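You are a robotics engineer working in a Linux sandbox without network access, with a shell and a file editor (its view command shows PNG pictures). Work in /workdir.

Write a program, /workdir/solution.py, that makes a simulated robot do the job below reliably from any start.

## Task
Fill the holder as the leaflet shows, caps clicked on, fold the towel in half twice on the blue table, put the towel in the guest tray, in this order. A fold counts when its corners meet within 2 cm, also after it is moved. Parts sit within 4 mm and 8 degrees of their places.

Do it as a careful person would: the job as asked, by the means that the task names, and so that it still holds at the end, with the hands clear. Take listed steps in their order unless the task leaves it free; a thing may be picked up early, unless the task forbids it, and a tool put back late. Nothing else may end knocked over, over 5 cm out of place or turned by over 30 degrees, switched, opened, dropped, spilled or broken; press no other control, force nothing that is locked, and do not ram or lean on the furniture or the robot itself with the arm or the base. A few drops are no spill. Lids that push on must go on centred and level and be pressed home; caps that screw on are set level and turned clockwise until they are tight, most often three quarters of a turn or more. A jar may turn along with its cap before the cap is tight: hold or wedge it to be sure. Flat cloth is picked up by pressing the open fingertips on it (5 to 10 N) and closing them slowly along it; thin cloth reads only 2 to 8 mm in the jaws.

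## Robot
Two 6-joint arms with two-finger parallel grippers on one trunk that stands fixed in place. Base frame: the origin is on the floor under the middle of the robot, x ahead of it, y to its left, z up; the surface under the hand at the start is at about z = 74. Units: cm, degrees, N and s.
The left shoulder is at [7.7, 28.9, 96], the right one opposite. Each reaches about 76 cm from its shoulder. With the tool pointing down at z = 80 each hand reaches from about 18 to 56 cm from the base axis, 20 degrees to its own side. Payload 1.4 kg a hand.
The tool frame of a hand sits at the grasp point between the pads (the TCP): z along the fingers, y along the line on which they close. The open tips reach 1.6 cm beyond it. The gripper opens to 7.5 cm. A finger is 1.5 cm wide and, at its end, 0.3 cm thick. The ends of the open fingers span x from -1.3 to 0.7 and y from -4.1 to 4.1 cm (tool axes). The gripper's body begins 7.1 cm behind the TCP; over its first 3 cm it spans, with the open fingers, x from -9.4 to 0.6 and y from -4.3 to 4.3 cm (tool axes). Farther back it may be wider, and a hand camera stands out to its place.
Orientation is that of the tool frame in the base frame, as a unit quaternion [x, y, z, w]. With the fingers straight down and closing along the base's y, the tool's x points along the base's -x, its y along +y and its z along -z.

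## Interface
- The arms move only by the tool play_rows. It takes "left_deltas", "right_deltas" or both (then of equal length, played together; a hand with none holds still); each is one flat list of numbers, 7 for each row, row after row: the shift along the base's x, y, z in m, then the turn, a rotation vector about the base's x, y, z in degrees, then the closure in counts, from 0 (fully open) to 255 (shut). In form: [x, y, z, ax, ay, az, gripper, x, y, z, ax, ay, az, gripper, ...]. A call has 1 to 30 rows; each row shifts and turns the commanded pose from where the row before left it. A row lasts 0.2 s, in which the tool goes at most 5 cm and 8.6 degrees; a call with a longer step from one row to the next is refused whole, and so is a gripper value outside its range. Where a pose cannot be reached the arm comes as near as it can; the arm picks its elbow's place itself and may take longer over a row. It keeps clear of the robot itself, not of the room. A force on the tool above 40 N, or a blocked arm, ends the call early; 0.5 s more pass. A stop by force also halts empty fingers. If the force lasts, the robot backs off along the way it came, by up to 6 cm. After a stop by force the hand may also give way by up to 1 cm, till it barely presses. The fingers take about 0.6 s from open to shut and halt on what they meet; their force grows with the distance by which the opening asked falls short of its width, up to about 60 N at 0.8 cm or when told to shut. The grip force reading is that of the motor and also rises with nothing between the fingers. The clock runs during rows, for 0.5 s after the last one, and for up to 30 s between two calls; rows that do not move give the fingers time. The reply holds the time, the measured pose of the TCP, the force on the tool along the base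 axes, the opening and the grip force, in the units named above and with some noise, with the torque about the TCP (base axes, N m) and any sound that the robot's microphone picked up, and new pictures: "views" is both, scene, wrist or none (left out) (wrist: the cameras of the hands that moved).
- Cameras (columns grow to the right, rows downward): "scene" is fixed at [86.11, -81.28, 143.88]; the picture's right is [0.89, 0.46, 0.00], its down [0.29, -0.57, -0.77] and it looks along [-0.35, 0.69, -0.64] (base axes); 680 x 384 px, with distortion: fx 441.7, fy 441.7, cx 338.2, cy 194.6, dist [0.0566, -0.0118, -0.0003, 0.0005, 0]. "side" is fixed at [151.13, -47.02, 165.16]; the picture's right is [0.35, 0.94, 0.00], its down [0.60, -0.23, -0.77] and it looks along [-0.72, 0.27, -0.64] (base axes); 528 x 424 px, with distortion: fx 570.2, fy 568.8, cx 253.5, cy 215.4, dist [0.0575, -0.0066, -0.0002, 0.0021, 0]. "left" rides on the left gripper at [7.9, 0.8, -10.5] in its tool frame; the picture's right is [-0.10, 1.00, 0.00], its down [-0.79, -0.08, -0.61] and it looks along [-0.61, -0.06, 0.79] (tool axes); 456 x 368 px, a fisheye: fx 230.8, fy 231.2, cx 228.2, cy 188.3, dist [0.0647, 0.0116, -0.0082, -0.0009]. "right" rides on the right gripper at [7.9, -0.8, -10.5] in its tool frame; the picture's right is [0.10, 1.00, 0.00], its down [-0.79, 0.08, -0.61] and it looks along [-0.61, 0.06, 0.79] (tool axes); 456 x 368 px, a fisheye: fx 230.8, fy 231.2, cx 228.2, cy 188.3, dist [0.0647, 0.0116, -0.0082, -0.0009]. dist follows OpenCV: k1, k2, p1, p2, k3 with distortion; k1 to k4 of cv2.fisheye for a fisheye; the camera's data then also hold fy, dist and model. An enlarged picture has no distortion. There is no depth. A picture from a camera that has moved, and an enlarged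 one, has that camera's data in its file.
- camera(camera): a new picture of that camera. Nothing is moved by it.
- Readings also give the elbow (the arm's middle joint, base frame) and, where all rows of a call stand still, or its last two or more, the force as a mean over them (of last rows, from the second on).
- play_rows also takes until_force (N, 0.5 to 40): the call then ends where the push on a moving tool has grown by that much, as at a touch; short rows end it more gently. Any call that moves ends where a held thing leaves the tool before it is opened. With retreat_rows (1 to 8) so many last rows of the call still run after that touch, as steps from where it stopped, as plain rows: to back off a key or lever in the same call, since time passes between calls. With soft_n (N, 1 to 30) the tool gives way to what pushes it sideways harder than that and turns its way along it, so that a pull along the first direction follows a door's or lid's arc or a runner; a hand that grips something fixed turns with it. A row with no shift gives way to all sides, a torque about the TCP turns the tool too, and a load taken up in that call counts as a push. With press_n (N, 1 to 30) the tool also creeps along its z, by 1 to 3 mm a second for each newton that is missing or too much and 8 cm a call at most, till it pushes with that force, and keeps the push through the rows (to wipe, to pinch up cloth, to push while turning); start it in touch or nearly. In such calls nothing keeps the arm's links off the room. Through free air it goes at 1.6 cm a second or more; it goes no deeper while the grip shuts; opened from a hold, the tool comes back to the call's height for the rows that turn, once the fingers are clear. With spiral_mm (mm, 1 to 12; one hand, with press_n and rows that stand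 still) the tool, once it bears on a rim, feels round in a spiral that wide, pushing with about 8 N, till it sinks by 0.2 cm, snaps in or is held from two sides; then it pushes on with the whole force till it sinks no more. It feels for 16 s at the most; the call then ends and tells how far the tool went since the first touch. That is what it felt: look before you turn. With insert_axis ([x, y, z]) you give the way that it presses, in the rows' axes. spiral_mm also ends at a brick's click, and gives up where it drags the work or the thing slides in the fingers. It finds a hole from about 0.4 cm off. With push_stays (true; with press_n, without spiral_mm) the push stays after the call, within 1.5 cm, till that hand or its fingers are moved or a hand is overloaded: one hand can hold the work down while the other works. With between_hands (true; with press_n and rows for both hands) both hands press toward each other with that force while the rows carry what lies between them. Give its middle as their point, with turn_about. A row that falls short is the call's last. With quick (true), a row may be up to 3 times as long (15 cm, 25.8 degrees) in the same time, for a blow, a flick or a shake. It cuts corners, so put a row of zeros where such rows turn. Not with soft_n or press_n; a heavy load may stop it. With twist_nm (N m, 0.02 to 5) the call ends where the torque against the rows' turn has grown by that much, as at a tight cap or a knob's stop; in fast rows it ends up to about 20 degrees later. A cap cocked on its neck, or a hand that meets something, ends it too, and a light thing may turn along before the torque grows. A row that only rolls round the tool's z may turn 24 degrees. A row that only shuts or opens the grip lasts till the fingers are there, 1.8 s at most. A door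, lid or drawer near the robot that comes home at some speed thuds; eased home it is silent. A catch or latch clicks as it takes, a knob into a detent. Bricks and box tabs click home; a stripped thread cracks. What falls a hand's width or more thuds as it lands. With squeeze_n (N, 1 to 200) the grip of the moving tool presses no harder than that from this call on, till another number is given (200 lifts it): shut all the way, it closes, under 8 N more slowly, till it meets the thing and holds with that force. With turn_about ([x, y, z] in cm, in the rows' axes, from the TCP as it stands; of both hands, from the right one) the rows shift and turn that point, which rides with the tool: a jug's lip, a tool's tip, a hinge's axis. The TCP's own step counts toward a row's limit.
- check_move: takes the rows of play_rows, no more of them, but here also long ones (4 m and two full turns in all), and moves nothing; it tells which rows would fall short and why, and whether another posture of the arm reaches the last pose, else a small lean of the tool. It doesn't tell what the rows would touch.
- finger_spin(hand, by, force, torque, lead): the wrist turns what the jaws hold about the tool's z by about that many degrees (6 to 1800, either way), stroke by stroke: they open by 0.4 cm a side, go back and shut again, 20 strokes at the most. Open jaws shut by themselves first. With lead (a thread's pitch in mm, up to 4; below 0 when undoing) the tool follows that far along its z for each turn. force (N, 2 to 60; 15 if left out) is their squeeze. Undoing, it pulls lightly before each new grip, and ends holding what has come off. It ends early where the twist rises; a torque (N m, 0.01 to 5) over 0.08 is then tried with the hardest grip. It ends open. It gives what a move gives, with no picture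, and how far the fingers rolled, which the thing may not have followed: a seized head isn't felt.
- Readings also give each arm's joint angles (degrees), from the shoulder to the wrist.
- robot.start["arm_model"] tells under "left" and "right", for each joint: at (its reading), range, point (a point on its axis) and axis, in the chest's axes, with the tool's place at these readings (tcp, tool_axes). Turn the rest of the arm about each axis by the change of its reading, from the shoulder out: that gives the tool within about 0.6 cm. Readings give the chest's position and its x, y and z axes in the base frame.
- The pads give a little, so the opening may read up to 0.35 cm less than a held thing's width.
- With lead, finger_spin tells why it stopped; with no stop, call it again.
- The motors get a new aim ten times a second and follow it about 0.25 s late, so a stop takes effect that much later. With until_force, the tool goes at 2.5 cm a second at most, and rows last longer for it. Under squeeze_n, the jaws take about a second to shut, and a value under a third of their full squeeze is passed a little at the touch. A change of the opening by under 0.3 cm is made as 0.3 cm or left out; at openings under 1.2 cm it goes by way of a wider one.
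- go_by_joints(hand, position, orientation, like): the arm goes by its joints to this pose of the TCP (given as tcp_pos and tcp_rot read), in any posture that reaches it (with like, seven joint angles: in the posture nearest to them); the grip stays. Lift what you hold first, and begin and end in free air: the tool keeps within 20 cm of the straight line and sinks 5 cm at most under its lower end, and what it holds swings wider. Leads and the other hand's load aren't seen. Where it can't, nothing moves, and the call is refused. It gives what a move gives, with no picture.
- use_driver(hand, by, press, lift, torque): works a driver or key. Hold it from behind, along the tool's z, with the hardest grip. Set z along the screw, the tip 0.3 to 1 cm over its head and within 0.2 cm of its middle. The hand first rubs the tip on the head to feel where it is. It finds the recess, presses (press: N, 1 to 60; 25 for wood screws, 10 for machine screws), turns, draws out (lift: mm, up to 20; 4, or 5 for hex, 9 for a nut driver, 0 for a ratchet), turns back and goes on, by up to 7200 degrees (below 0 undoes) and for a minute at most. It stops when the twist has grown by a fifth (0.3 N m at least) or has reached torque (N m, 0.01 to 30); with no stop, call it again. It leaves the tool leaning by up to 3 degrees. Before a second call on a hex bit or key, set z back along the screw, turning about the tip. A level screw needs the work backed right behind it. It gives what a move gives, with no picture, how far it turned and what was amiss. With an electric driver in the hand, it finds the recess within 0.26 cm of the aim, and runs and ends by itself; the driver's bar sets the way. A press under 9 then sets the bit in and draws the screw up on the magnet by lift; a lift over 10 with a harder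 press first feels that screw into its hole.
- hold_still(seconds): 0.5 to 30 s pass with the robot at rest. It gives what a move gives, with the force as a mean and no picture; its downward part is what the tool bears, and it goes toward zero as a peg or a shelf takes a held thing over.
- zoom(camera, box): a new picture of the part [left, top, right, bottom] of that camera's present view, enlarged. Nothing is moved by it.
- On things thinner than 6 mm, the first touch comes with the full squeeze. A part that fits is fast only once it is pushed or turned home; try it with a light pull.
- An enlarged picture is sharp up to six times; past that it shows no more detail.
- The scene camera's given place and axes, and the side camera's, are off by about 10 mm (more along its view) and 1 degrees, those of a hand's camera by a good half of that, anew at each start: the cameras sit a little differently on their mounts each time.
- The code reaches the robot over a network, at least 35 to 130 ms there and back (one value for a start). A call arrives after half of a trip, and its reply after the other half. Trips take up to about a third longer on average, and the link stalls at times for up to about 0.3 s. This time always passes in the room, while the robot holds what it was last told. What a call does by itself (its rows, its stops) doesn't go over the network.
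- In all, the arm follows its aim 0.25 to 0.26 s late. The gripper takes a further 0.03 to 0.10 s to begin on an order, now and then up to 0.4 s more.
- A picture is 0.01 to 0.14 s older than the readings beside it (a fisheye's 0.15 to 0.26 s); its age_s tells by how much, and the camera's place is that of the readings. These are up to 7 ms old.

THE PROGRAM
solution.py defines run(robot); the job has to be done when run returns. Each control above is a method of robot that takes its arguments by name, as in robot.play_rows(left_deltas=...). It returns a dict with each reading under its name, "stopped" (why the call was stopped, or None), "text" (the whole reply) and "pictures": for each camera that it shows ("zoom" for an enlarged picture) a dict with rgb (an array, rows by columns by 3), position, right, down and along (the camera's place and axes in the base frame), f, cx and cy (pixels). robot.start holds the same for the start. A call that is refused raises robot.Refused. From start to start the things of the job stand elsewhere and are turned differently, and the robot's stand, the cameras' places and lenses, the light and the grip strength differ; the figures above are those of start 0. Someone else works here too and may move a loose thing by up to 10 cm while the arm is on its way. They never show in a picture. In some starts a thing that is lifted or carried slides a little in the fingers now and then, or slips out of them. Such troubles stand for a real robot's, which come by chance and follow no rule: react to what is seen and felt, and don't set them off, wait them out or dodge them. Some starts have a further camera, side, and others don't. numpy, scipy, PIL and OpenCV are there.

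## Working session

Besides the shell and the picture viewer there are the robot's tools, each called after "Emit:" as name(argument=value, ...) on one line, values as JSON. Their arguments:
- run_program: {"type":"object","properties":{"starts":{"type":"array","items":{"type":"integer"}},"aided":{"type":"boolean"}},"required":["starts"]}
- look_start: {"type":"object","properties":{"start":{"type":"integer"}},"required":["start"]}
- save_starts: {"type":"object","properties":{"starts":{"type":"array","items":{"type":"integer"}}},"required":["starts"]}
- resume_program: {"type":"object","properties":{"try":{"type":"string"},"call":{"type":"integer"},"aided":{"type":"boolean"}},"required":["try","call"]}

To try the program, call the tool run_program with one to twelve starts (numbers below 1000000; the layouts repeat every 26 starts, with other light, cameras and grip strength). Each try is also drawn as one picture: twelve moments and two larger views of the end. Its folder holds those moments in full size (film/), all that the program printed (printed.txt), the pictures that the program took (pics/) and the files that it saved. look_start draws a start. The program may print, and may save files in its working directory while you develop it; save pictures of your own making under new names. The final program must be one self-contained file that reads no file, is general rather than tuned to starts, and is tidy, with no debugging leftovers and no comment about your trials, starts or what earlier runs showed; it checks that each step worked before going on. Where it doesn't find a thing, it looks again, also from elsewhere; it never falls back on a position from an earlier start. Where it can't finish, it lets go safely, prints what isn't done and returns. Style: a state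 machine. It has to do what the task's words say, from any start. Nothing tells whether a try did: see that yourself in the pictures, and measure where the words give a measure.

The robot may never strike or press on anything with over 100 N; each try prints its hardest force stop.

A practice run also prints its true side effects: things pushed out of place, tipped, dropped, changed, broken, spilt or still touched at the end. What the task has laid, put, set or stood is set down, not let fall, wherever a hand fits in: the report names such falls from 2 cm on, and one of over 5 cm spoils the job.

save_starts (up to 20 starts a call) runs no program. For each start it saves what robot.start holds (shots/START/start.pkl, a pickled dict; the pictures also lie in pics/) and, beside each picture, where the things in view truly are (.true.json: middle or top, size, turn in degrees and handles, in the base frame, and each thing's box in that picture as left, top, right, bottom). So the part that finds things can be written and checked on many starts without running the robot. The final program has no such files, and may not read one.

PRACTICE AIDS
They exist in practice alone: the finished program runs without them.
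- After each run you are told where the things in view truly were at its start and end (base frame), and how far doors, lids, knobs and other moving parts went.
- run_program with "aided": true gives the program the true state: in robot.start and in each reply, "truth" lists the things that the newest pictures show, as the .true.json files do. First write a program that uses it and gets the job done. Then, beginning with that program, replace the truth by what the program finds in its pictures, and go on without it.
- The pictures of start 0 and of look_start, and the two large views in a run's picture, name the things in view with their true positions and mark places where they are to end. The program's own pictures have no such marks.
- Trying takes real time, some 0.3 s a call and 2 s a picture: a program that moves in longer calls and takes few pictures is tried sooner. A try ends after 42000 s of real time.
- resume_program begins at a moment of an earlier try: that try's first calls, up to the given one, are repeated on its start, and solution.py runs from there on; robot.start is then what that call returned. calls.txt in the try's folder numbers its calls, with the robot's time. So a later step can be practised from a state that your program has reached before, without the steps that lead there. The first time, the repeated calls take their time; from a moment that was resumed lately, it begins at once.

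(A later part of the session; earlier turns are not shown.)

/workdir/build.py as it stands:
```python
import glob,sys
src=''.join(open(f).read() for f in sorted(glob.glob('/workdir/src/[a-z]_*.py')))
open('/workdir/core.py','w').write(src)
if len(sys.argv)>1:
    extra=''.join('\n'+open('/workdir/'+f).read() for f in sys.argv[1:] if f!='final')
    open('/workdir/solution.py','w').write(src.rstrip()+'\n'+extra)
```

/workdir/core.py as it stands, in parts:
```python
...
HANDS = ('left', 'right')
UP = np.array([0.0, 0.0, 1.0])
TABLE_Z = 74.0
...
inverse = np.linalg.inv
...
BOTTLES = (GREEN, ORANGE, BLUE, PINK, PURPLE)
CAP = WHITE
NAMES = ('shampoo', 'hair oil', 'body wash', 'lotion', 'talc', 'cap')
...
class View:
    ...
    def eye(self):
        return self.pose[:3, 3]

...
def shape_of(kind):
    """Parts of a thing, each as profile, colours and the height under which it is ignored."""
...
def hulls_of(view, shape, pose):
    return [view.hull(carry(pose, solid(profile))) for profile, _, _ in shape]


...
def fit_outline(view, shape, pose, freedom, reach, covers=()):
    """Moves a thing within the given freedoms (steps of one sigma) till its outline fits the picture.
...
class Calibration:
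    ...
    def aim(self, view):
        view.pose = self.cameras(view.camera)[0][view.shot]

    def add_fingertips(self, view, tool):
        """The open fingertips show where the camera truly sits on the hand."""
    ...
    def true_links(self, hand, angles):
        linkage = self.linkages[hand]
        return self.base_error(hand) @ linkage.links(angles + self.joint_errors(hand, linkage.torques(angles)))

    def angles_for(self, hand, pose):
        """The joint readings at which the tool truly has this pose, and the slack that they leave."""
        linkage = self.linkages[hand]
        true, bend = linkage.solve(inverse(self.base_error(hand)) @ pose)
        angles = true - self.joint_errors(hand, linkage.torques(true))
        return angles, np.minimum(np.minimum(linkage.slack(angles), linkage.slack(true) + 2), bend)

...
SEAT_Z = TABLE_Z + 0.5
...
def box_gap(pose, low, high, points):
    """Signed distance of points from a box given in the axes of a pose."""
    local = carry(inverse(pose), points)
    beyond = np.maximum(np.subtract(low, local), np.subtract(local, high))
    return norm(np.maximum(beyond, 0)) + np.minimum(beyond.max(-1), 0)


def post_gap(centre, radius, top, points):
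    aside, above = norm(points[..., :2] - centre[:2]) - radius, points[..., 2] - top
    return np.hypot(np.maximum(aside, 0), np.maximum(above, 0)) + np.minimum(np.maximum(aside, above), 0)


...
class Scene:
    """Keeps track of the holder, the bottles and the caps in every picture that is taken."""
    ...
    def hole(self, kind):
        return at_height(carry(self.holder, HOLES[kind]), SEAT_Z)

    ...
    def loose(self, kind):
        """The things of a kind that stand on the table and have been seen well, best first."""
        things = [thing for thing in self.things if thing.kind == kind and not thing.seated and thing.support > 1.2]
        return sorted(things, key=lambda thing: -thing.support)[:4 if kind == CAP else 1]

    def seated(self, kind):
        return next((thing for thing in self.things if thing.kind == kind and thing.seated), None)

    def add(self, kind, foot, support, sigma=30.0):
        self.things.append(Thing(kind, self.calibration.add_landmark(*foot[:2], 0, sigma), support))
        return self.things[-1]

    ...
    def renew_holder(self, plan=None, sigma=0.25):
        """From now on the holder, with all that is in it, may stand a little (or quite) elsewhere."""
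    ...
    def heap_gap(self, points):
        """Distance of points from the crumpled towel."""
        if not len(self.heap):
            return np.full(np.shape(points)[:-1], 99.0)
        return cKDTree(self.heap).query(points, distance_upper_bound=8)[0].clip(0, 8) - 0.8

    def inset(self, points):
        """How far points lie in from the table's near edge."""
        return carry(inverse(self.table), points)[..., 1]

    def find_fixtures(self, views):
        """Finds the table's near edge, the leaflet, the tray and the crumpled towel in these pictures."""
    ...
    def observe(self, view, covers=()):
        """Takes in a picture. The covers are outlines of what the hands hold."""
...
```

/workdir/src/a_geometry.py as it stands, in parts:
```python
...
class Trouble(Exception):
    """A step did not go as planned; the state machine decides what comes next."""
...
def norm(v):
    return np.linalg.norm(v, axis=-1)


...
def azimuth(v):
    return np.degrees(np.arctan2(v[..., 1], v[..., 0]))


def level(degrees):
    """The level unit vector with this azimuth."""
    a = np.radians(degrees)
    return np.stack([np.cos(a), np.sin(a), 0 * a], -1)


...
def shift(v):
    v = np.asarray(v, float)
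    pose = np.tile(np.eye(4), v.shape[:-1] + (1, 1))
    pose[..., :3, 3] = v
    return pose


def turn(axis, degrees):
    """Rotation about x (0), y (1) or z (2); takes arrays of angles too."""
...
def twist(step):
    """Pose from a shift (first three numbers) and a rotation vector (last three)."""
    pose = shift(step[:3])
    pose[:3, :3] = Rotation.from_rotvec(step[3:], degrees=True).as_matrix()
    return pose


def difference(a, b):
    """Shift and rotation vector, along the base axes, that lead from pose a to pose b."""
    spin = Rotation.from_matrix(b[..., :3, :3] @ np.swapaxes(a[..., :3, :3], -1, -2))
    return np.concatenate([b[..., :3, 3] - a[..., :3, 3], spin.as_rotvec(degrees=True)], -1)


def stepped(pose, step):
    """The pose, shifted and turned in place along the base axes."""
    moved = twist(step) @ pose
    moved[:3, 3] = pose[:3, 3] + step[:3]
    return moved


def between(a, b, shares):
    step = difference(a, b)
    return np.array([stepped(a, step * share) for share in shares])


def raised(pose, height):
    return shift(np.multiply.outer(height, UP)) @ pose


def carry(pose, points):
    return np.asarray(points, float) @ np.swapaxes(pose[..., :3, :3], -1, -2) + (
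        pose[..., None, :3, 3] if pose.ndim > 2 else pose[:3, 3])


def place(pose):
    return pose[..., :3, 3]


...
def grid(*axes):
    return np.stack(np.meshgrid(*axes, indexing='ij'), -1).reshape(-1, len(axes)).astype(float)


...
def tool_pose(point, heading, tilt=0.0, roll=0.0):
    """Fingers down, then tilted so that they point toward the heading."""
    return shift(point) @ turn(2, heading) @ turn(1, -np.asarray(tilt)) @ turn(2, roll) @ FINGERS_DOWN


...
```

```bash
cd /workdir; cat > src/e_arm.py <<'E'
# ---------------------------------------------------------------------------------------------
# Arms: shapes, routes and moves in true (calibrated) poses
# ---------------------------------------------------------------------------------------------

FULL_OPENING = 7.5
CEILING = TABLE_Z + 8.6


def hand_balls(opening, side):
    """Balls (x, y, z, radius in tool axes) that fill the fingers, the gripper's body and the camera."""
    balls = [(8.6, 0.75 * side, -12, 1.6)] + [(x, 0, -12.2, 0.8) for x in (0, 2, 4, 6)]
    balls += [(-4.4, 0, z, 3.0) for z in (-11, -14, -17)]
    balls += [(x, y, -7.9, 1.4) for x in (-8.4, -5.8, -3.2, -0.7) for y in (-2.8, 0, 2.8)]
    for z, back in ((1.3, -0.5), (0.4, -1.4), (-0.7, -2.3), (-2, -3.2), (-3.6, -4.6), (-5.4, -8.6)):
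        radius = max(0.3, 0.17 + 0.13 * (1.6 - z))
        for x in np.linspace(0.65 - radius, back + radius, int((0.65 - back) / 1.6) + 2):
            balls += [(x, sign * (opening / 2 + radius), z, radius) for sign in (-1, 1)]
    return np.array(balls, float)


def body_gap(points):
    """Distance of points from the robot's beam, its mast and the feet of its arms."""
    gap = box_gap(np.eye(4), (-9, -43.3, 78), (16.3, 43.3, 86.2), points)
    for centre, radius, top in (((0, 0), 4.5, 200), ((6, 30), 4.5, 100), ((6, -30), 4.5, 100)):
        gap = np.minimum(gap, post_gap(np.array(centre), radius, top, points))
    return gap


def eased(count):
    """Shares of a way for so many rows, gentle at both ends."""
    share = np.arange(count + 1) / count
    return share + 0.6 * share * (1 - share) * (2 * share - 1)


class Link:
    """The connection to the robot, with its newest readings."""

    def __init__(self, robot):
        self.robot = robot
        self.readings = dict(robot.start)

    def call(self, control, **arguments):
        try:
            reply = getattr(self.robot, control)(**arguments)
        except self.robot.Refused as refusal:
            raise Trouble(f'{control} was refused: {refusal}') from refusal
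        self.readings.update(reply)
        return reply

    def play(self, rows, **options):
        """Plays rows for one arm or both; gives the reply of the last call."""
        count = max(len(part) for part in rows.values())
        for start in range(0, count, 30):
            deltas = {f'{arm.hand}_deltas': [float(value) for value in np.ravel(part[start:start + 30])]
                      for arm, part in rows.items()}
            reply = self.call('play_rows', **deltas, **options)
            for arm, part in rows.items():
                arm.closure = part[min(start + 30, count) - 1][6]
            if reply['stopped']:
                break
        return reply


class Arm:
    def __init__(self, hand, link, scene):
        self.hand, self.link, self.scene = hand, link, scene
        self.calibration = scene.calibration
        self.linkage = self.calibration.linkages[hand]
        self.closure = 0.0
        self.drift = np.eye(4)
        self.load = self.grasp = self.other = None

    def reading(self, name):
        return self.link.readings[f'{self.hand}_{name}']

    @property
    def angles(self):
        return self.linkage.angles(self.reading('joint angles'))

    @property
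    def gap(self):
        return self.reading('finger_gap')

    @property
    def read_pose(self):
        pose = shift(self.reading('tcp_pos'))
        pose[:3, :3] = Rotation.from_quat(self.reading('tcp_rot')).as_matrix()
        return pose

    @property
    def pose(self):
        """Where the tool truly is."""
        error = self.calibration.true_links(self.hand, self.angles)[6] @ inverse(self.linkage.tool(self.angles))
        return self.drift @ error @ self.read_pose

    def heading_to(self, point):
        return azimuth(point - self.linkage.base)

    def reach(self, poses):
        """Joint readings for true poses, and the slack that they leave."""
        return self.calibration.angles_for(self.hand, inverse(self.drift) @ poses)

    def balls(self, angles, opening, loaded=True):
        """Centres and radii of balls that fill the forearm, the hand and its load."""
        links = self.drift @ self.calibration.true_links(self.hand, angles)
        parts = [(2, np.array([[x, 0, 5, 3.8] for x in (0, 8, 16, 24)], float)),
                 (3, np.array([[0, 0, 0, 4], [5, 0, -7.4, 3.2]])), (6, hand_balls(opening, self.linkage.side))]
        if loaded and self.load is not None:
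            heights = (0.85,) if self.load.kind == CAP else (1.2, 3.5, 5.8)
            parts.append((6, np.c_[carry(self.grasp, np.outer(heights, UP)), np.full(len(heights), 1.7)]))
        centres = np.concatenate([carry(links[..., link, :, :], balls[:, :3]) for link, balls in parts], -2)
        return centres, np.concatenate([balls[:, 3] for _, balls in parts])

    def room(self, angles):
        """Clearance in transit: above all loose things, and away from the leaflet and the robot."""
        centres, radii = self.balls(angles, self.gap)
        theirs, their_radii = self.other.balls(self.other.angles, self.other.gap)
        theirs, their_radii = theirs[their_radii > 1.3], their_radii[their_radii > 1.3]
        gap = np.minimum(centres[..., 2] - CEILING, body_gap(centres))
        gap = np.minimum(gap, self.scene.gap(centres, self.scene.things) - 1)
        gap = np.minimum(gap, (norm(centres[..., None, :] - theirs) - their_radii).min(-1) - 2)
        return (gap - radii).min(-1)

    def route(self, goal):
        """Joint waypoints from here to the goal angles that keep clear of everything."""
        start, shares = self.angles, np.linspace(0, 1, 13)[:, None]
        needed = min(0.8, *(self.room(np.array([start, goal])) - 0.4))
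        if self.room(start + (goal - start) * shares).min() >= needed:
            return [start, goal]
        middle = self.calibration.true_links(self.hand, (start + goal) / 2)[6]
        heading, vias = self.heading_to(place(middle)), []
        for out, up, tilt in grid([0, -8, 8, -16, 16], [0, 4, 8, 14, 20], [0, 15, 35]):
            via, slack = self.reach(stepped(middle, np.r_[level(heading) * out + UP * up, level(heading - 90) * tilt]))
            if slack > 1:
                vias.append(via)
        for via in sorted(vias, key=lambda via: norm(via - start) + norm(via - goal)):
            if self.room(np.r_[start + (via - start) * shares, via + (goal - via) * shares]).min() >= needed:
                return [start, via, goal]
        raise Trouble(f'the {self.hand} arm has no free route')

    def rows(self, read_poses, opening=None):
        """Rows that lead through these poses (as read); the fingers go to the opening on the way."""
        steps = difference(read_poses[:-1], read_poses[1:]) * [0.01, 0.01, 0.01, 1, 1, 1]
        closure = self.closure if opening is None else 255 * (1 - opening / FULL_OPENING)
        return np.c_[steps, np.full(len(steps), closure)]

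    @staticmethod
    def row_count(read_poses, speed):
        """How many rows a finely sampled way needs at this speed (cm a row)."""
        steps = difference(read_poses[:-1], read_poses[1:])
        longest = np.maximum(norm(steps[:, :3]) / min(speed, 4.6), norm(steps[:, 3:]) / 8).max()
        return int(np.ceil(1.32 * longest * len(steps) + 1e-6))

    def play(self, rows, **options):
        """Plays rows; a stop that was not asked for is trouble."""
        reply = self.link.play({self: rows}, **options)
        stopped = reply['stopped'] or ''
        if stopped and ('left the tool' in stopped or not {'until_force', 'spiral_mm'} & set(options)):
            raise Trouble(f'the {self.hand} arm stopped: {stopped}')
        return reply

    def travel(self, goal, opening=None):
        """Goes through free air to a pose above the loose things."""
        self.drift = np.eye(4)
        angles, slack = self.reach(goal)
        if slack < -1:
            raise Trouble(f'the {self.hand} arm cannot reach that pose')
        waypoints = np.array(self.route(angles))
        way = np.r_[0, np.cumsum(norm(np.diff(waypoints, axis=0)) + 1e-6)]

        def poses(shares):
            return self.linkage.tool(np.stack([np.interp(shares * way[-1], way, joint) for joint in waypoints.T], -1))

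        self.play(self.rows(poses(eased(self.row_count(poses(np.linspace(0, 1, 41)), 4.6))), opening))

    def read_goal(self, goal):
        angles, slack = self.reach(goal)
        if np.min(slack) < -4:
            raise Trouble(f'the {self.hand} arm cannot reach that pose')
        return self.linkage.tool(angles)

    def line_rows(self, goal, speed=2.5, opening=None):
        ends = np.array([self.read_pose, self.read_goal(goal)])
        return self.rows(between(*ends, eased(self.row_count(ends, speed))), opening)

    def line(self, goal, speed=2.5, opening=None, **options):
        return self.play(self.line_rows(goal, speed, opening), **options)

    def settle(self, goal, tolerance=0.1, tries=4):
        """Corrects for the give of the joints till the tool stands at the goal."""
        for _ in range(tries):
            miss = difference(self.pose, goal)
            if norm(miss[:3]) < tolerance and norm(miss[3:]) < 1 + 5 * tolerance:
                return
            self.line(goal, 1.0)

    def grip(self, opening, rows=1, **options):
        closures = np.linspace(self.closure, 255 * (1 - opening / FULL_OPENING), rows + 1)[1:]
        return self.play(np.c_[np.zeros((rows, 6)), closures], **options)

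    def lifted(self, pose, opening, loaded=True):
        """The pose straight above this one at which hand and load are over the loose things."""
        balls = hand_balls(opening, self.linkage.side)
        lowest = (carry(pose, balls[:, :3])[..., 2] - balls[:, 3]).min(-1)
        if loaded and self.load is not None:
            lowest = np.minimum(lowest, place(pose @ self.grasp)[..., 2] - 0.5)
        return raised(pose, np.maximum(CEILING + 1.0 - lowest, 0))

    def rise(self):
        """Straight up out of the work, as far as needed and as far as the arm can."""
        pose = self.pose
        way = between(pose, self.lifted(pose, self.gap), np.linspace(0, 1, 11))
        way = way[:max(1, np.argmin(np.r_[self.reach(way)[1] > -2, False]))]
        if norm(place(way[-1]) - place(pose)) > 0.5:
            self.line(way[-1])

    def park(self):
        side = self.linkage.side
        home = tool_pose([20, 50 * side, 100], 55 * side, 15)
        if norm(place(self.pose) - place(home)) > 4:
            self.rise()
            self.travel(home)

    def look(self):
        """Takes a picture with the hand's camera and lets the scene take it in."""
        picture = self.link.call('camera', camera=self.hand)['pictures'][self.hand]
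        return self.take_in(picture)

    def take_in(self, picture):
        calibration = self.calibration
        view = self.scene.view(self.hand, picture, self.angles)
        self.drift = np.eye(4)
        if self.gap > FULL_OPENING - 0.05:
            calibration.add_fingertips(view, self.read_pose)
        covers = [] if self.load is None else hulls_of(view, shape_of(self.load.kind), self.pose @ self.grasp)
        view.seen = self.scene.observe(view, covers)
        calibration.aim(view)
        drift = twist(calibration.values[calibration.blocks[self.hand][calibration.DRIFT]])
        self.drift = view.pose @ drift @ inverse(view.pose)
        return view


E
cat > src/f_holder.py <<'E'
# ---------------------------------------------------------------------------------------------
# Looking round, and carrying bottles and caps
# ---------------------------------------------------------------------------------------------

TILTS = (-25, -12, 0, 10, 20, 30, 38, 45, 50, 55, 60, 65)
SWIVELS = np.arange(-105, 106, 15)
CAMERA_ON_TOOL = np.array([7.9, 0, -10.5])
FREE_SIGHT = np.array([-0.26, 0, 0.965])
CAP_SEAT = 6.2


def viewpoints(arm, target, distances=(22, 28, 35)):
    """Free poses, with their joint angles, from which the hand's camera sees the target past the fingers."""
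    swivel, tilt, roll, distance = grid([-70, -35, 0, 35, 70], [-30, -15, 0, 20, 40], [-45, 0, 45], distances).T
    poses = tool_pose(target, arm.heading_to(target) + swivel, tilt, roll)
    poses = poses @ shift(-CAMERA_ON_TOOL - np.outer(distance, FREE_SIGHT))
    angles, slack = arm.reach(poses)
    poses, angles = poses[slack > 4], angles[slack > 4]
    sight = np.linspace(place(poses @ shift(CAMERA_ON_TOOL)), target, 12, axis=1)
    free = (arm.room(angles) > 1.5) & (body_gap(sight).min(-1) > 0.5)
    return poses[free], angles[free]


def look_at(arm, target, distances=(22, 28, 35), novelty=1.0):
    """Looks at a point from a posture that is near at hand yet unlike the earlier ones."""
    poses, angles = viewpoints(arm, target, distances)
    earlier = np.array([shot[1] for shot in arm.calibration.shots[arm.hand]])
    news = norm((angles[:, None] - earlier) * (1.5, 1.5, 1.5, 1, 1, 0.6)).min(1)
    for index in np.argsort(0.3 * norm(angles - arm.angles) - novelty * np.minimum(news, 70))[:3]:
        try:
            arm.route(angles[index])
        except Trouble:
            continue
        arm.travel(poses[index], FULL_OPENING if arm.load is None else None)
        return arm.look()
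    return None


def grasp_poses(kind, foot, heading, tilt):
    """Tool poses that hold a standing thing: a bottle by its upper body, a cap with the very tips."""
    sine, cosine = np.sin(np.radians(tilt)), np.cos(np.radians(tilt))
    if kind == CAP:
        height, back = 0.25 + 0.65 * abs(sine) + 1.6 * cosine, 0.9 * sine
    else:
        height, back = np.where(tilt > 47, 4.9, 4.3), 0 * sine
    return tool_pose(foot + np.multiply.outer(height, UP) - level(heading) * back[..., None], heading, tilt)


def width_of(kind):
    return 2.5 if kind == CAP else 3.2


def grasp_options(arm, kind, foot, opening, skip):
    """For each tilt, the cheapest heading at which the hand can come down on a thing standing here."""
    tilt, swivel = grid(TILTS, SWIVELS).T
    heading = arm.heading_to(foot) + swivel
    poses = grasp_poses(kind, foot, heading, tilt)
    rise = CEILING + 1.5 - foot[2] if foot[2] < CEILING - 3 else 4.5
    angles, slack = arm.reach(raised(poses, np.array([0, 0.25, 0.5, 0.75, 1])[:, None] * rise))
    usable = np.flatnonzero(slack.min(0) > 1.5)
    centres, radii = arm.balls(angles[:, usable], opening, loaded=False)
    things = np.minimum(arm.scene.gap(centres, skip) - radii, centres[..., 2] - TABLE_Z - radii + 9 * (radii < 1.5))
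    things, body = things.min((0, 2), initial=9), (body_gap(centres) - radii).min((0, 2), initial=9)
    towel = (arm.scene.heap_gap(centres[0]) - radii).min(-1, initial=9)
    costs = (1.5 / np.clip(things, 0.1, 2.5) + 0.5 / np.clip(body, 0.1, 2) + 0.8 * np.clip(1 - towel, 0, 4)
             + 6 / np.minimum(slack.min(0)[usable], 12) + abs(tilt[usable] - 5) / 25 + abs(swivel[usable]) / 90)
    options = {}
    for index in np.argsort(-costs):
        if things[index] > 0.3 and body[index] > 0.2:
            options[tilt[usable[index]]] = (costs[index], heading[usable[index]])
    return options


class Carry:
    """One way to take a thing from where it stands to a place: hand, tilt and both headings."""

    def __init__(self, cost, arm, thing, tilt, pick_heading, target, put_heading, final):
        self.cost, self.arm, self.thing, self.tilt = cost, arm, thing, tilt
        self.pick_heading, self.target, self.put_heading, self.final = pick_heading, target, put_heading, final


def pick_options(arms, thing):
    foot = arms[0].scene.foot(thing)
    return {(arm, tilt): option for arm in arms
            for tilt, option in grasp_options(arm, thing.kind, foot, width_of(thing.kind) + 2.4, [thing]).items()}


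def put_options(arms, kind, target, skip):
    return {(arm, tilt): option for arm in arms
            for tilt, option in grasp_options(arm, kind, target, width_of(kind) + 1.0, skip).items()}


def cheapest_carry(thing, picks, target, puts, final):
    carries = [Carry(picks[key][0] + puts[key][0], key[0], thing, key[1], picks[key][1], target, puts[key][1], final)
               for key in picks if key in puts]
    return min(carries, key=lambda way: way.cost, default=None)


def relay(arms, thing, picks, puts):
    """A carry to a free place on the table from which another grasp reaches the goal."""
    scene = arms[0].scene
    spots = grid(np.arange(24, 66, 3), np.arange(-30, 50, 3), [TABLE_Z])
    room = np.minimum(scene.gap(spots + UP, [thing]), scene.heap_gap(spots + UP))
    spots = spots[(room > 3.5) & (scene.inset(spots) > 5)]
    reaches = [np.array([abs(norm(spots[:, :2] - arm.linkage.base[:2]) - 42 - 0.3 * tilt) for arm, tilt in options]).min(0)
               for options in (picks, puts)]
    room = np.minimum(scene.gap(spots + UP, [thing]), scene.heap_gap(spots + UP))
    best, tried = None, []
    for spot_ in spots[np.argsort(np.maximum(reaches[0], 6) + np.maximum(reaches[1], 6) - 2 * np.minimum(room, 7))]:
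        if all(norm(spot_ - other) > 4 for other in tried):
            tried.append(spot_)
            there = {(arm, tilt): option for arm in arms for tilt, option in
                     grasp_options(arm, thing.kind, spot_, width_of(thing.kind) + 2.4, [thing]).items()}
            first, second = cheapest_carry(thing, picks, spot_, there, False), cheapest_carry(thing, there, None, puts, True)
            if first and second and (best is None or first.cost + second.cost < best.cost):
                first.cost += second.cost
                best = first
        if len(tried) >= (8 if best else 30):
            break
    return best


def pick_up(way):
    """Comes down on a standing thing, looking on the way, grips it and lifts it."""
    arm, thing, scene = way.arm, way.thing, way.arm.scene
    opening, planned = width_of(thing.kind) + 2.4, scene.foot(thing)

    def grasp():
        if thing not in scene.things or norm(scene.foot(thing) - planned) > 1.5:
            raise Trouble(f'the {NAMES[thing.kind]} has been moved')
        return grasp_poses(thing.kind, scene.foot(thing), way.pick_heading, way.tilt)

    arm.other.park()
    arm.travel(arm.lifted(grasp(), opening), opening)
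    arm.look()
    arm.line(raised(grasp(), 2.0))
    arm.look()
    arm.settle(raised(grasp(), 1.0), 0.3, 2)
    arm.settle(grasp(), 0.12)
    arm.look()
    arm.settle(grasp(), 0.2, 2)
    arm.grip(0, squeeze_n=30)
    if abs(arm.gap - width_of(thing.kind) + 0.15) > 0.5:
        arm.grip(opening)
        raise Trouble(f'the fingers closed to {arm.gap} cm on the {NAMES[thing.kind]}')
    arm.load, arm.grasp = thing, inverse(arm.pose) @ shift(scene.foot(thing))
    arm.grasp[1, 3] = 0
    scene.things.remove(thing)
    arm.rise()
    check_load(arm, arm.look())


def check_load(arm, view):
    """Measures how the held thing sits between the fingers."""
    kind, tool = arm.load.kind, arm.pose
    if arm.gap < width_of(kind) - 0.9:
        raise Trouble(f'the {NAMES[kind]} has left the fingers')
    x, y, z = tool[:3, :3].T
    none = np.zeros(3)
    freedom = [np.r_[0.15 * x, none], np.r_[0.1 * y, none], np.r_[0.15 * z, none], np.r_[none, 2 * y]]
    pose, quality, _ = fit_outline(view, shape_of(kind), tool @ arm.grasp, freedom, 0.6)
    if quality > 0.3:
        arm.grasp = inverse(tool) @ pose
    return quality


def holding_at(arm, foot, heading):
    """The tool pose that has the load upright with its foot at this point."""
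    upright = shift(foot) @ inverse(arm.grasp)
    return shift(foot) @ turn(2, heading - azimuth(upright[:3, 1]) + 90) @ inverse(arm.grasp)


def let_go(arm, extra=1.0):
    arm.grip(width_of(arm.load.kind) + extra)
    arm.load = None


def load_height(arm):
    return place(arm.pose @ arm.grasp)[2]


def bring(way, target):
    """Carries the load to just over a target, which may change with each look."""
    arm = way.arm
    planned = target()

    def over(height):
        if norm(target() - planned) > 2:
            raise Trouble('the holder has been moved')
        return holding_at(arm, target() + height * UP, way.put_heading)

    arm.travel(arm.lifted(over(4.0), arm.gap))
    check_load(arm, arm.look())
    return over


def set_down(way):
    arm = way.arm
    over = bring(way, lambda: way.target)
    arm.line(over(1.2))
    arm.settle(over(0.8), 0.4, 2)
    arm.line(over(-0.25), 0.5, until_force=8)
    foot = place(arm.pose @ arm.grasp)
    arm.scene.add(arm.load.kind, foot, 1.3, 1.0)
    let_go(arm, 2.0)
    arm.rise()
    arm.look()


def seat_bottle(way):
    arm, scene, kind = way.arm, way.arm.scene, way.thing.kind
    over = bring(way, lambda: scene.hole(kind))
    arm.line(over(3.0))
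    arm.settle(over(2.8), 0.3, 1)
    check_load(arm, arm.look())
    arm.settle(over(2.5), 0.06, 5)
    arm.line(over(-0.3), 0.5, until_force=8)
    if load_height(arm) > SEAT_Z + 0.3:
        arm.play([[0] * 6 + [arm.closure]] * 5, press_n=10, spiral_mm=5, insert_axis=[0, 0, -1])
    scene.renew_holder()
    if load_height(arm) > SEAT_Z + 0.5:
        raise Trouble(f'the {NAMES[kind]} does not go into its hole')
    scene.add(kind, scene.hole(kind), 2.0, 0.15).seated = True
    let_go(arm)
    arm.rise()
    arm.look()


def press_cap(way, bottle):
    arm, scene = way.arm, way.arm.scene
    over = bring(way, lambda: scene.foot(bottle) + CAP_SEAT * UP)
    arm.line(over(1.8))
    arm.settle(over(1.4), 0.06, 5)
    arm.line(over(0.2), 0.4, until_force=6)
    reply = arm.play([[0] * 6 + [arm.closure]] * 5, press_n=28, spiral_mm=4, insert_axis=[0, 0, -1])
    scene.renew_holder()
    bottle.capped = True
    let_go(arm)
    arm.rise()
    arm.look()
    return reply


E
cat > src/h_job.py <<'E'
# ---------------------------------------------------------------------------------------------
# The state machine
# ---------------------------------------------------------------------------------------------

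class Job:
    def __init__(self, robot):
        self.link, self.scene = Link(robot), Scene()
        self.arms = self.left, self.right = [Arm(hand, self.link, self.scene) for hand in HANDS]
        self.left.other, self.right.other = self.right, self.left
        self.way = self.bottle = None

    def survey(self):
        scene, pictures = self.scene, self.link.readings['pictures']
        views = []
        for camera in ('side', 'scene'):
            if camera in pictures:
                views.append(scene.view(camera, pictures[camera]))
                scene.observe(views[-1])
        views += [arm.take_in(pictures[arm.hand]) for arm in self.arms]
        scene.find_fixtures(views)
        for arm in (self.right, self.left):
            arm.other.park()
            feet = np.array([scene.foot(thing) for thing in scene.things if thing.support > 0.45])
            holder = place(scene.holder)
            targets = [feet.mean(0), holder, (feet.mean(0) + holder) / 2] * 2
            if arm is self.right:
                targets = [holder, carry(scene.holder, [20, -12, 0]), (feet.mean(0) + holder) / 2] * 2
            views += [view for view in (look_at(arm, target) for target in targets) if view]
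        scene.find_fixtures(views)
        return 'choose_bottle'

    def choose_bottle(self):
        scene = self.scene
        ways = []
        for kind in BOTTLES[::-1]:
            if not scene.seated(kind):
                for thing in scene.loose(kind):
                    picks, puts = pick_options(self.arms, thing), put_options(self.arms, kind, scene.hole(kind), [thing])
                    way = cheapest_carry(thing, picks, scene.hole(kind), puts, True)
                    if picks and puts and (way is None or way.cost > 14):
                        other = relay(self.arms, thing, picks, puts)
                        way = other if way is None or (other and other.cost < way.cost + 2) else way
                    if way:
                        ways.append(way)
        if not ways:
            return 'choose_cap'
        self.way = min(ways, key=lambda way: way.cost - 3 * way.thing.kind)
        return 'pick'

    def choose_cap(self):
        scene = self.scene
        ways = []
        picks = {cap: pick_options(self.arms, cap) for cap in scene.loose(CAP)}
        for kind in BOTTLES[3::-1]:
            bottle = scene.seated(kind)
            if bottle and not bottle.capped:
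                target = scene.foot(bottle) + CAP_SEAT * UP
                puts = put_options(self.arms, CAP, target, [bottle])
                ways = [way for way in (cheapest_carry(cap, picks[cap], target, puts, True) for cap in picks) if way]
                if not ways and puts:
                    ways = [way for way in (relay(self.arms, cap, picks[cap], puts) for cap in picks if picks[cap]) if way]
                if ways:
                    self.way, self.bottle = min(ways, key=lambda way: way.cost), bottle
                    return 'pick'
        return None

    def pick(self):
        pick_up(self.way)
        return 'put'

    def put(self):
        if not self.way.final:
            set_down(self.way)
        elif self.way.thing.kind == CAP:
            press_cap(self.way, self.bottle)
        else:
            seat_bottle(self.way)
        return 'choose_bottle'


def run(robot):
    job, state = Job(robot), 'survey'
    while state:
        state = getattr(job, state)()
E
cat > dev.py <<'E'
# ---- development instrumentation only ----
import pickle as _pk, time as _tm, sys as _sys, os as _os, traceback as _tb
np.set_printoptions(precision=2,suppress=True,linewidth=200)
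_LOG=open('log.txt','w'); _T0=_tm.time(); _TR={'all':[]}; _CALLS=[]
def L(*a):
    print(*a,file=_LOG); _LOG.flush()
_call=Link.call
def _logged(self,control,**k):
    r=_call(self,control,**k); _CALLS.append((control,k,{a:({c:{x:y for x,y in d.items() if x!='rgb'} for c,d in b.items()} if a=='pictures' else b) for a,b in r.items()}))
    if r.get('truth'): _TR['all']=r['truth']
    n=len(_CALLS); fn=[f.name for f in _tb.extract_stack()[-6:-1] if f.name not in('play','run','_logged','<module>')]
    if control=='play_rows':
        o={a:b for a,b in k.items() if 'deltas' not in a}; hs=[h for h in HANDS if h+'_deltas' in k]
        extra=[l for l in r['text'].split('\n') if any(w in l for w in('sound','heard','click','short','spiral','felt','touch'))]
        L(n,'t%.0f'%r['time_s'],'>'.join(fn),len(k[hs[0]+'_deltas'])//7,o or '',*['%s %s F%s gap %s/%s'%(h[0],np.array(r[h+'_tcp_pos']),np.array(r[h+'_wrist_force']),r[h+'_finger_gap'],r[h+'_finger_force']) for h in hs],r['stopped'] or '',*extra)
    else: L(n,control,k,'>'.join(fn))
    return r
Link.call=_logged
def truth(name): return [t for t in _TR['all'] if t['name']==name]
_settle=Arm.settle
def _s(self,goal,tolerance=.1,tries=4):
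    _settle(self,goal,tolerance,tries); L('     settled',tolerance,difference(self.pose,goal))
Arm.settle=_s
_cl=check_load
def check_load(arm,view):
    g=arm.grasp; q=_cl(arm,view); L('     load q %.2f'%q,place(arm.grasp),'change',difference(g,arm.grasp),'foot',place(arm.pose@arm.grasp),[(t['centre'],t['tilt']) for t in _TR['all'] if 'centre' in t and norm(np.array(t['centre'])-place(arm.pose))<3.5 and 'tilt' in t]); return q
check_load=check_load
def _wrap(name):
    f=getattr(Job,name)
    def g(self):
        L('==',name,'real %.0f'%(_tm.time()-_T0))
        r=f(self)
        if name.startswith('choose') and r=='pick': w=self.way; L('   way',NAMES[w.thing.kind],w.arm.hand,'tilt',w.tilt,'cost %.1f'%w.cost,'final',w.final,'at',self.scene.foot(w.thing),w.pick_heading.round(),'to',w.target,w.put_heading.round())
        if name=='survey': L('   things',[(t.kind,self.scene.foot(t)[:2].round(1).tolist(),round(t.support,1)) for t in self.scene.things])
        return r
    setattr(Job,name,g)
for _n in [n for n in vars(Job) if not n.startswith('_') and callable(getattr(Job,n)) and getattr(Job,n).__code__.co_argcount==1]: _wrap(_n)
_run=run
def run(robot):
    try: _run(robot)
    except Exception: L(_tb.format_exc()); print(_tb.format_exc().splitlines()[-1])
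    finally: _pk.dump(_CALLS,open('calls.pkl','wb'))
E
python build.py dev.py; python -c "import core"
```

```text
(no output)
```

Emit:
run_program(starts=[18,9], aided=true)

```text
start 18: the program ran to its end; ended at 238 s after 158 calls; force stops 0; side effects: none; picture: runs/013_start18/film.png
truly, at the start (base frame, cm): mini shampoo bottle middle [40.0, 35.9, 77.6], turned -53.0 degrees; mini hair oil bottle middle [18.2, 33.6, 77.6], turned 150.0 degrees; mini body wash bottle middle [32.5, 33.8, 77.6], turned -35.0 degrees; mini lotion bottle middle [32.7, 43.8, 77.6], turned 28.0 degrees; talc shaker middle [23.7, 18.9, 77.3], turned 108.0 degrees; bottle cap middle [54.5, 48.9, 74.8], turned -144.0 degrees; bottle cap middle [35.9, 27.9, 74.8], turned -83.0 degrees; bottle cap middle [43.9, 27.7, 74.8], turned 75.0 degrees; bottle cap middle [29.4, 20.6, 74.8], turned -170.0 degrees; towel middle [34.2, -0.6, 76.3], its own corners [[34.0, 9.2, 74.3], [30.2, -4.1, 74.3], [30.7, -13.4, 77.0], [42.0, 9.0, 74.3]], 22% lying open; blue table top [49.0, 8.0, 74.0], turned -90.0 degrees; tray top [36.7, -27.9, 74.5], turned -117.0 degrees; guest tray middle [36.7, -27.9, 75.4], turned -117.0 degrees; bottle holder middle [47.5, 8.0, 75.2], turned -90.0 degrees
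truly, at the end (base frame, cm): mini shampoo bottle middle [47.6, 19.3, 78.4], turned -76.0 degrees; mini hair oil bottle middle [18.2, 33.6, 77.6], turned 150.0 degrees; mini body wash bottle middle [47.6, 8.0, 78.4], turned -56.0 degrees; mini lotion bottle middle [47.6, 2.3, 78.4], turned -79.0 degrees; talc shaker middle [47.5, -3.3, 78.1], turned 67.0 degrees; bottle cap middle [54.5, 48.9, 74.8], turned -144.0 degrees; bottle cap middle [52.9, -1.8, 74.8], turned -33.0 degrees; bottle cap middle [43.9, 27.7, 74.8], turned 75.0 degrees; bottle cap middle [29.9, 19.6, 74.8], turned -174.0 degrees; towel middle [34.2, -0.6, 76.3], its own corners [[34.0, 9.2, 74.3], [30.2, -4.1, 74.3], [30.7, -13.4, 77.0], [42.0, 9.0, 74.3]], 22% lying open; blue table top [49.0, 8.0, 74.0], turned -90.0 degrees; tray top [36.7, -27.9, 74.5], turned -117.0 degrees; bottle holder middle [47.5, 8.0, 75.2], turned -90.0 degrees; guest tray middle [36.7, -27.9, 75.4], turned -117.0 degrees; leaflet middle [68.3, 17.6, 87.3], turned -81.0 degrees
<run_path>.Trouble: the left arm stopped: stopped in row 6 (left hand): the held thing left the tool; the commanded pose is now the measured one

start 9: the program ran to its end; ended at 76 s after 47 calls; force stops 0; side effects: gs talc is still touched; picture: runs/013_start9/film.png
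truly, at the start (base frame, cm): mini shampoo bottle middle [52.2, 16.8, 77.6], turned 161.0 degrees; mini hair oil bottle middle [68.2, 28.1, 77.6], turned -171.0 degrees; mini body wash bottle middle [55.9, 23.9, 77.6], turned -159.0 degrees; mini lotion bottle middle [36.8, 41.5, 77.6], turned -45.0 degrees; talc shaker middle [66.5, 39.8, 77.3], turned 69.0 degrees; bottle cap middle [40.2, 27.5, 74.8], turned 140.0 degrees; bottle cap middle [46.8, 25.1, 74.8], turned 162.0 degrees; bottle cap middle [35.2, 32.8, 74.8], turned -22.0 degrees; bottle cap middle [50.5, 37.2, 74.8], turned -179.0 degrees; towel middle [44.9, -0.2, 76.2], its own corners [[40.5, 7.6, 74.3], [42.4, -5.3, 74.3], [42.3, -8.3, 78.3], [47.5, 12.1, 74.4]], 23% lying open; blue table top [64.0, 3.0, 74.0], turned -90.0 degrees; tray top [49.3, -31.7, 74.5], turned -68.0 degrees; guest tray middle [49.3, -31.7, 75.4], turned -68.0 degrees; bottle holder middle [62.5, 3.0, 75.2], turned -90.0 degrees
truly, at the end (base frame, cm): mini shampoo bottle middle [52.2, 16.8, 77.6], turned 161.0 degrees; mini hair oil bottle middle [68.2, 28.1, 77.6], turned -171.0 degrees; mini body wash bottle middle [55.9, 23.9, 77.6], turned -159.0 degrees; mini lotion bottle middle [36.8, 41.5, 77.6], turned -45.0 degrees; talc shaker middle [62.0, -9.5, 79.9], turned 29.0 degrees; bottle cap middle [40.2, 27.5, 74.8], turned 140.0 degrees; bottle cap middle [46.8, 25.1, 74.8], turned 162.0 degrees; bottle cap middle [35.2, 32.8, 74.8], turned -22.0 degrees; bottle cap middle [50.5, 37.2, 74.8], turned -179.0 degrees; towel middle [44.9, -0.2, 76.2], its own corners [[40.5, 7.6, 74.3], [42.4, -5.3, 74.3], [42.3, -8.3, 78.3], [47.5, 12.1, 74.4]], 23% lying open; blue table top [64.0, 3.0, 74.0], turned -90.0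 degrees; tray top [49.3, -31.7, 74.5], turned -68.0 degrees; bottle holder middle [62.5, 3.0, 75.2], turned -90.0 degrees; leaflet middle [79.6, -7.7, 87.3], turned -95.0 degrees; guest tray middle [49.3, -31.7, 75.4], turned -68.0 degrees
<run_path>.Trouble: the talc does not go into its hole
```

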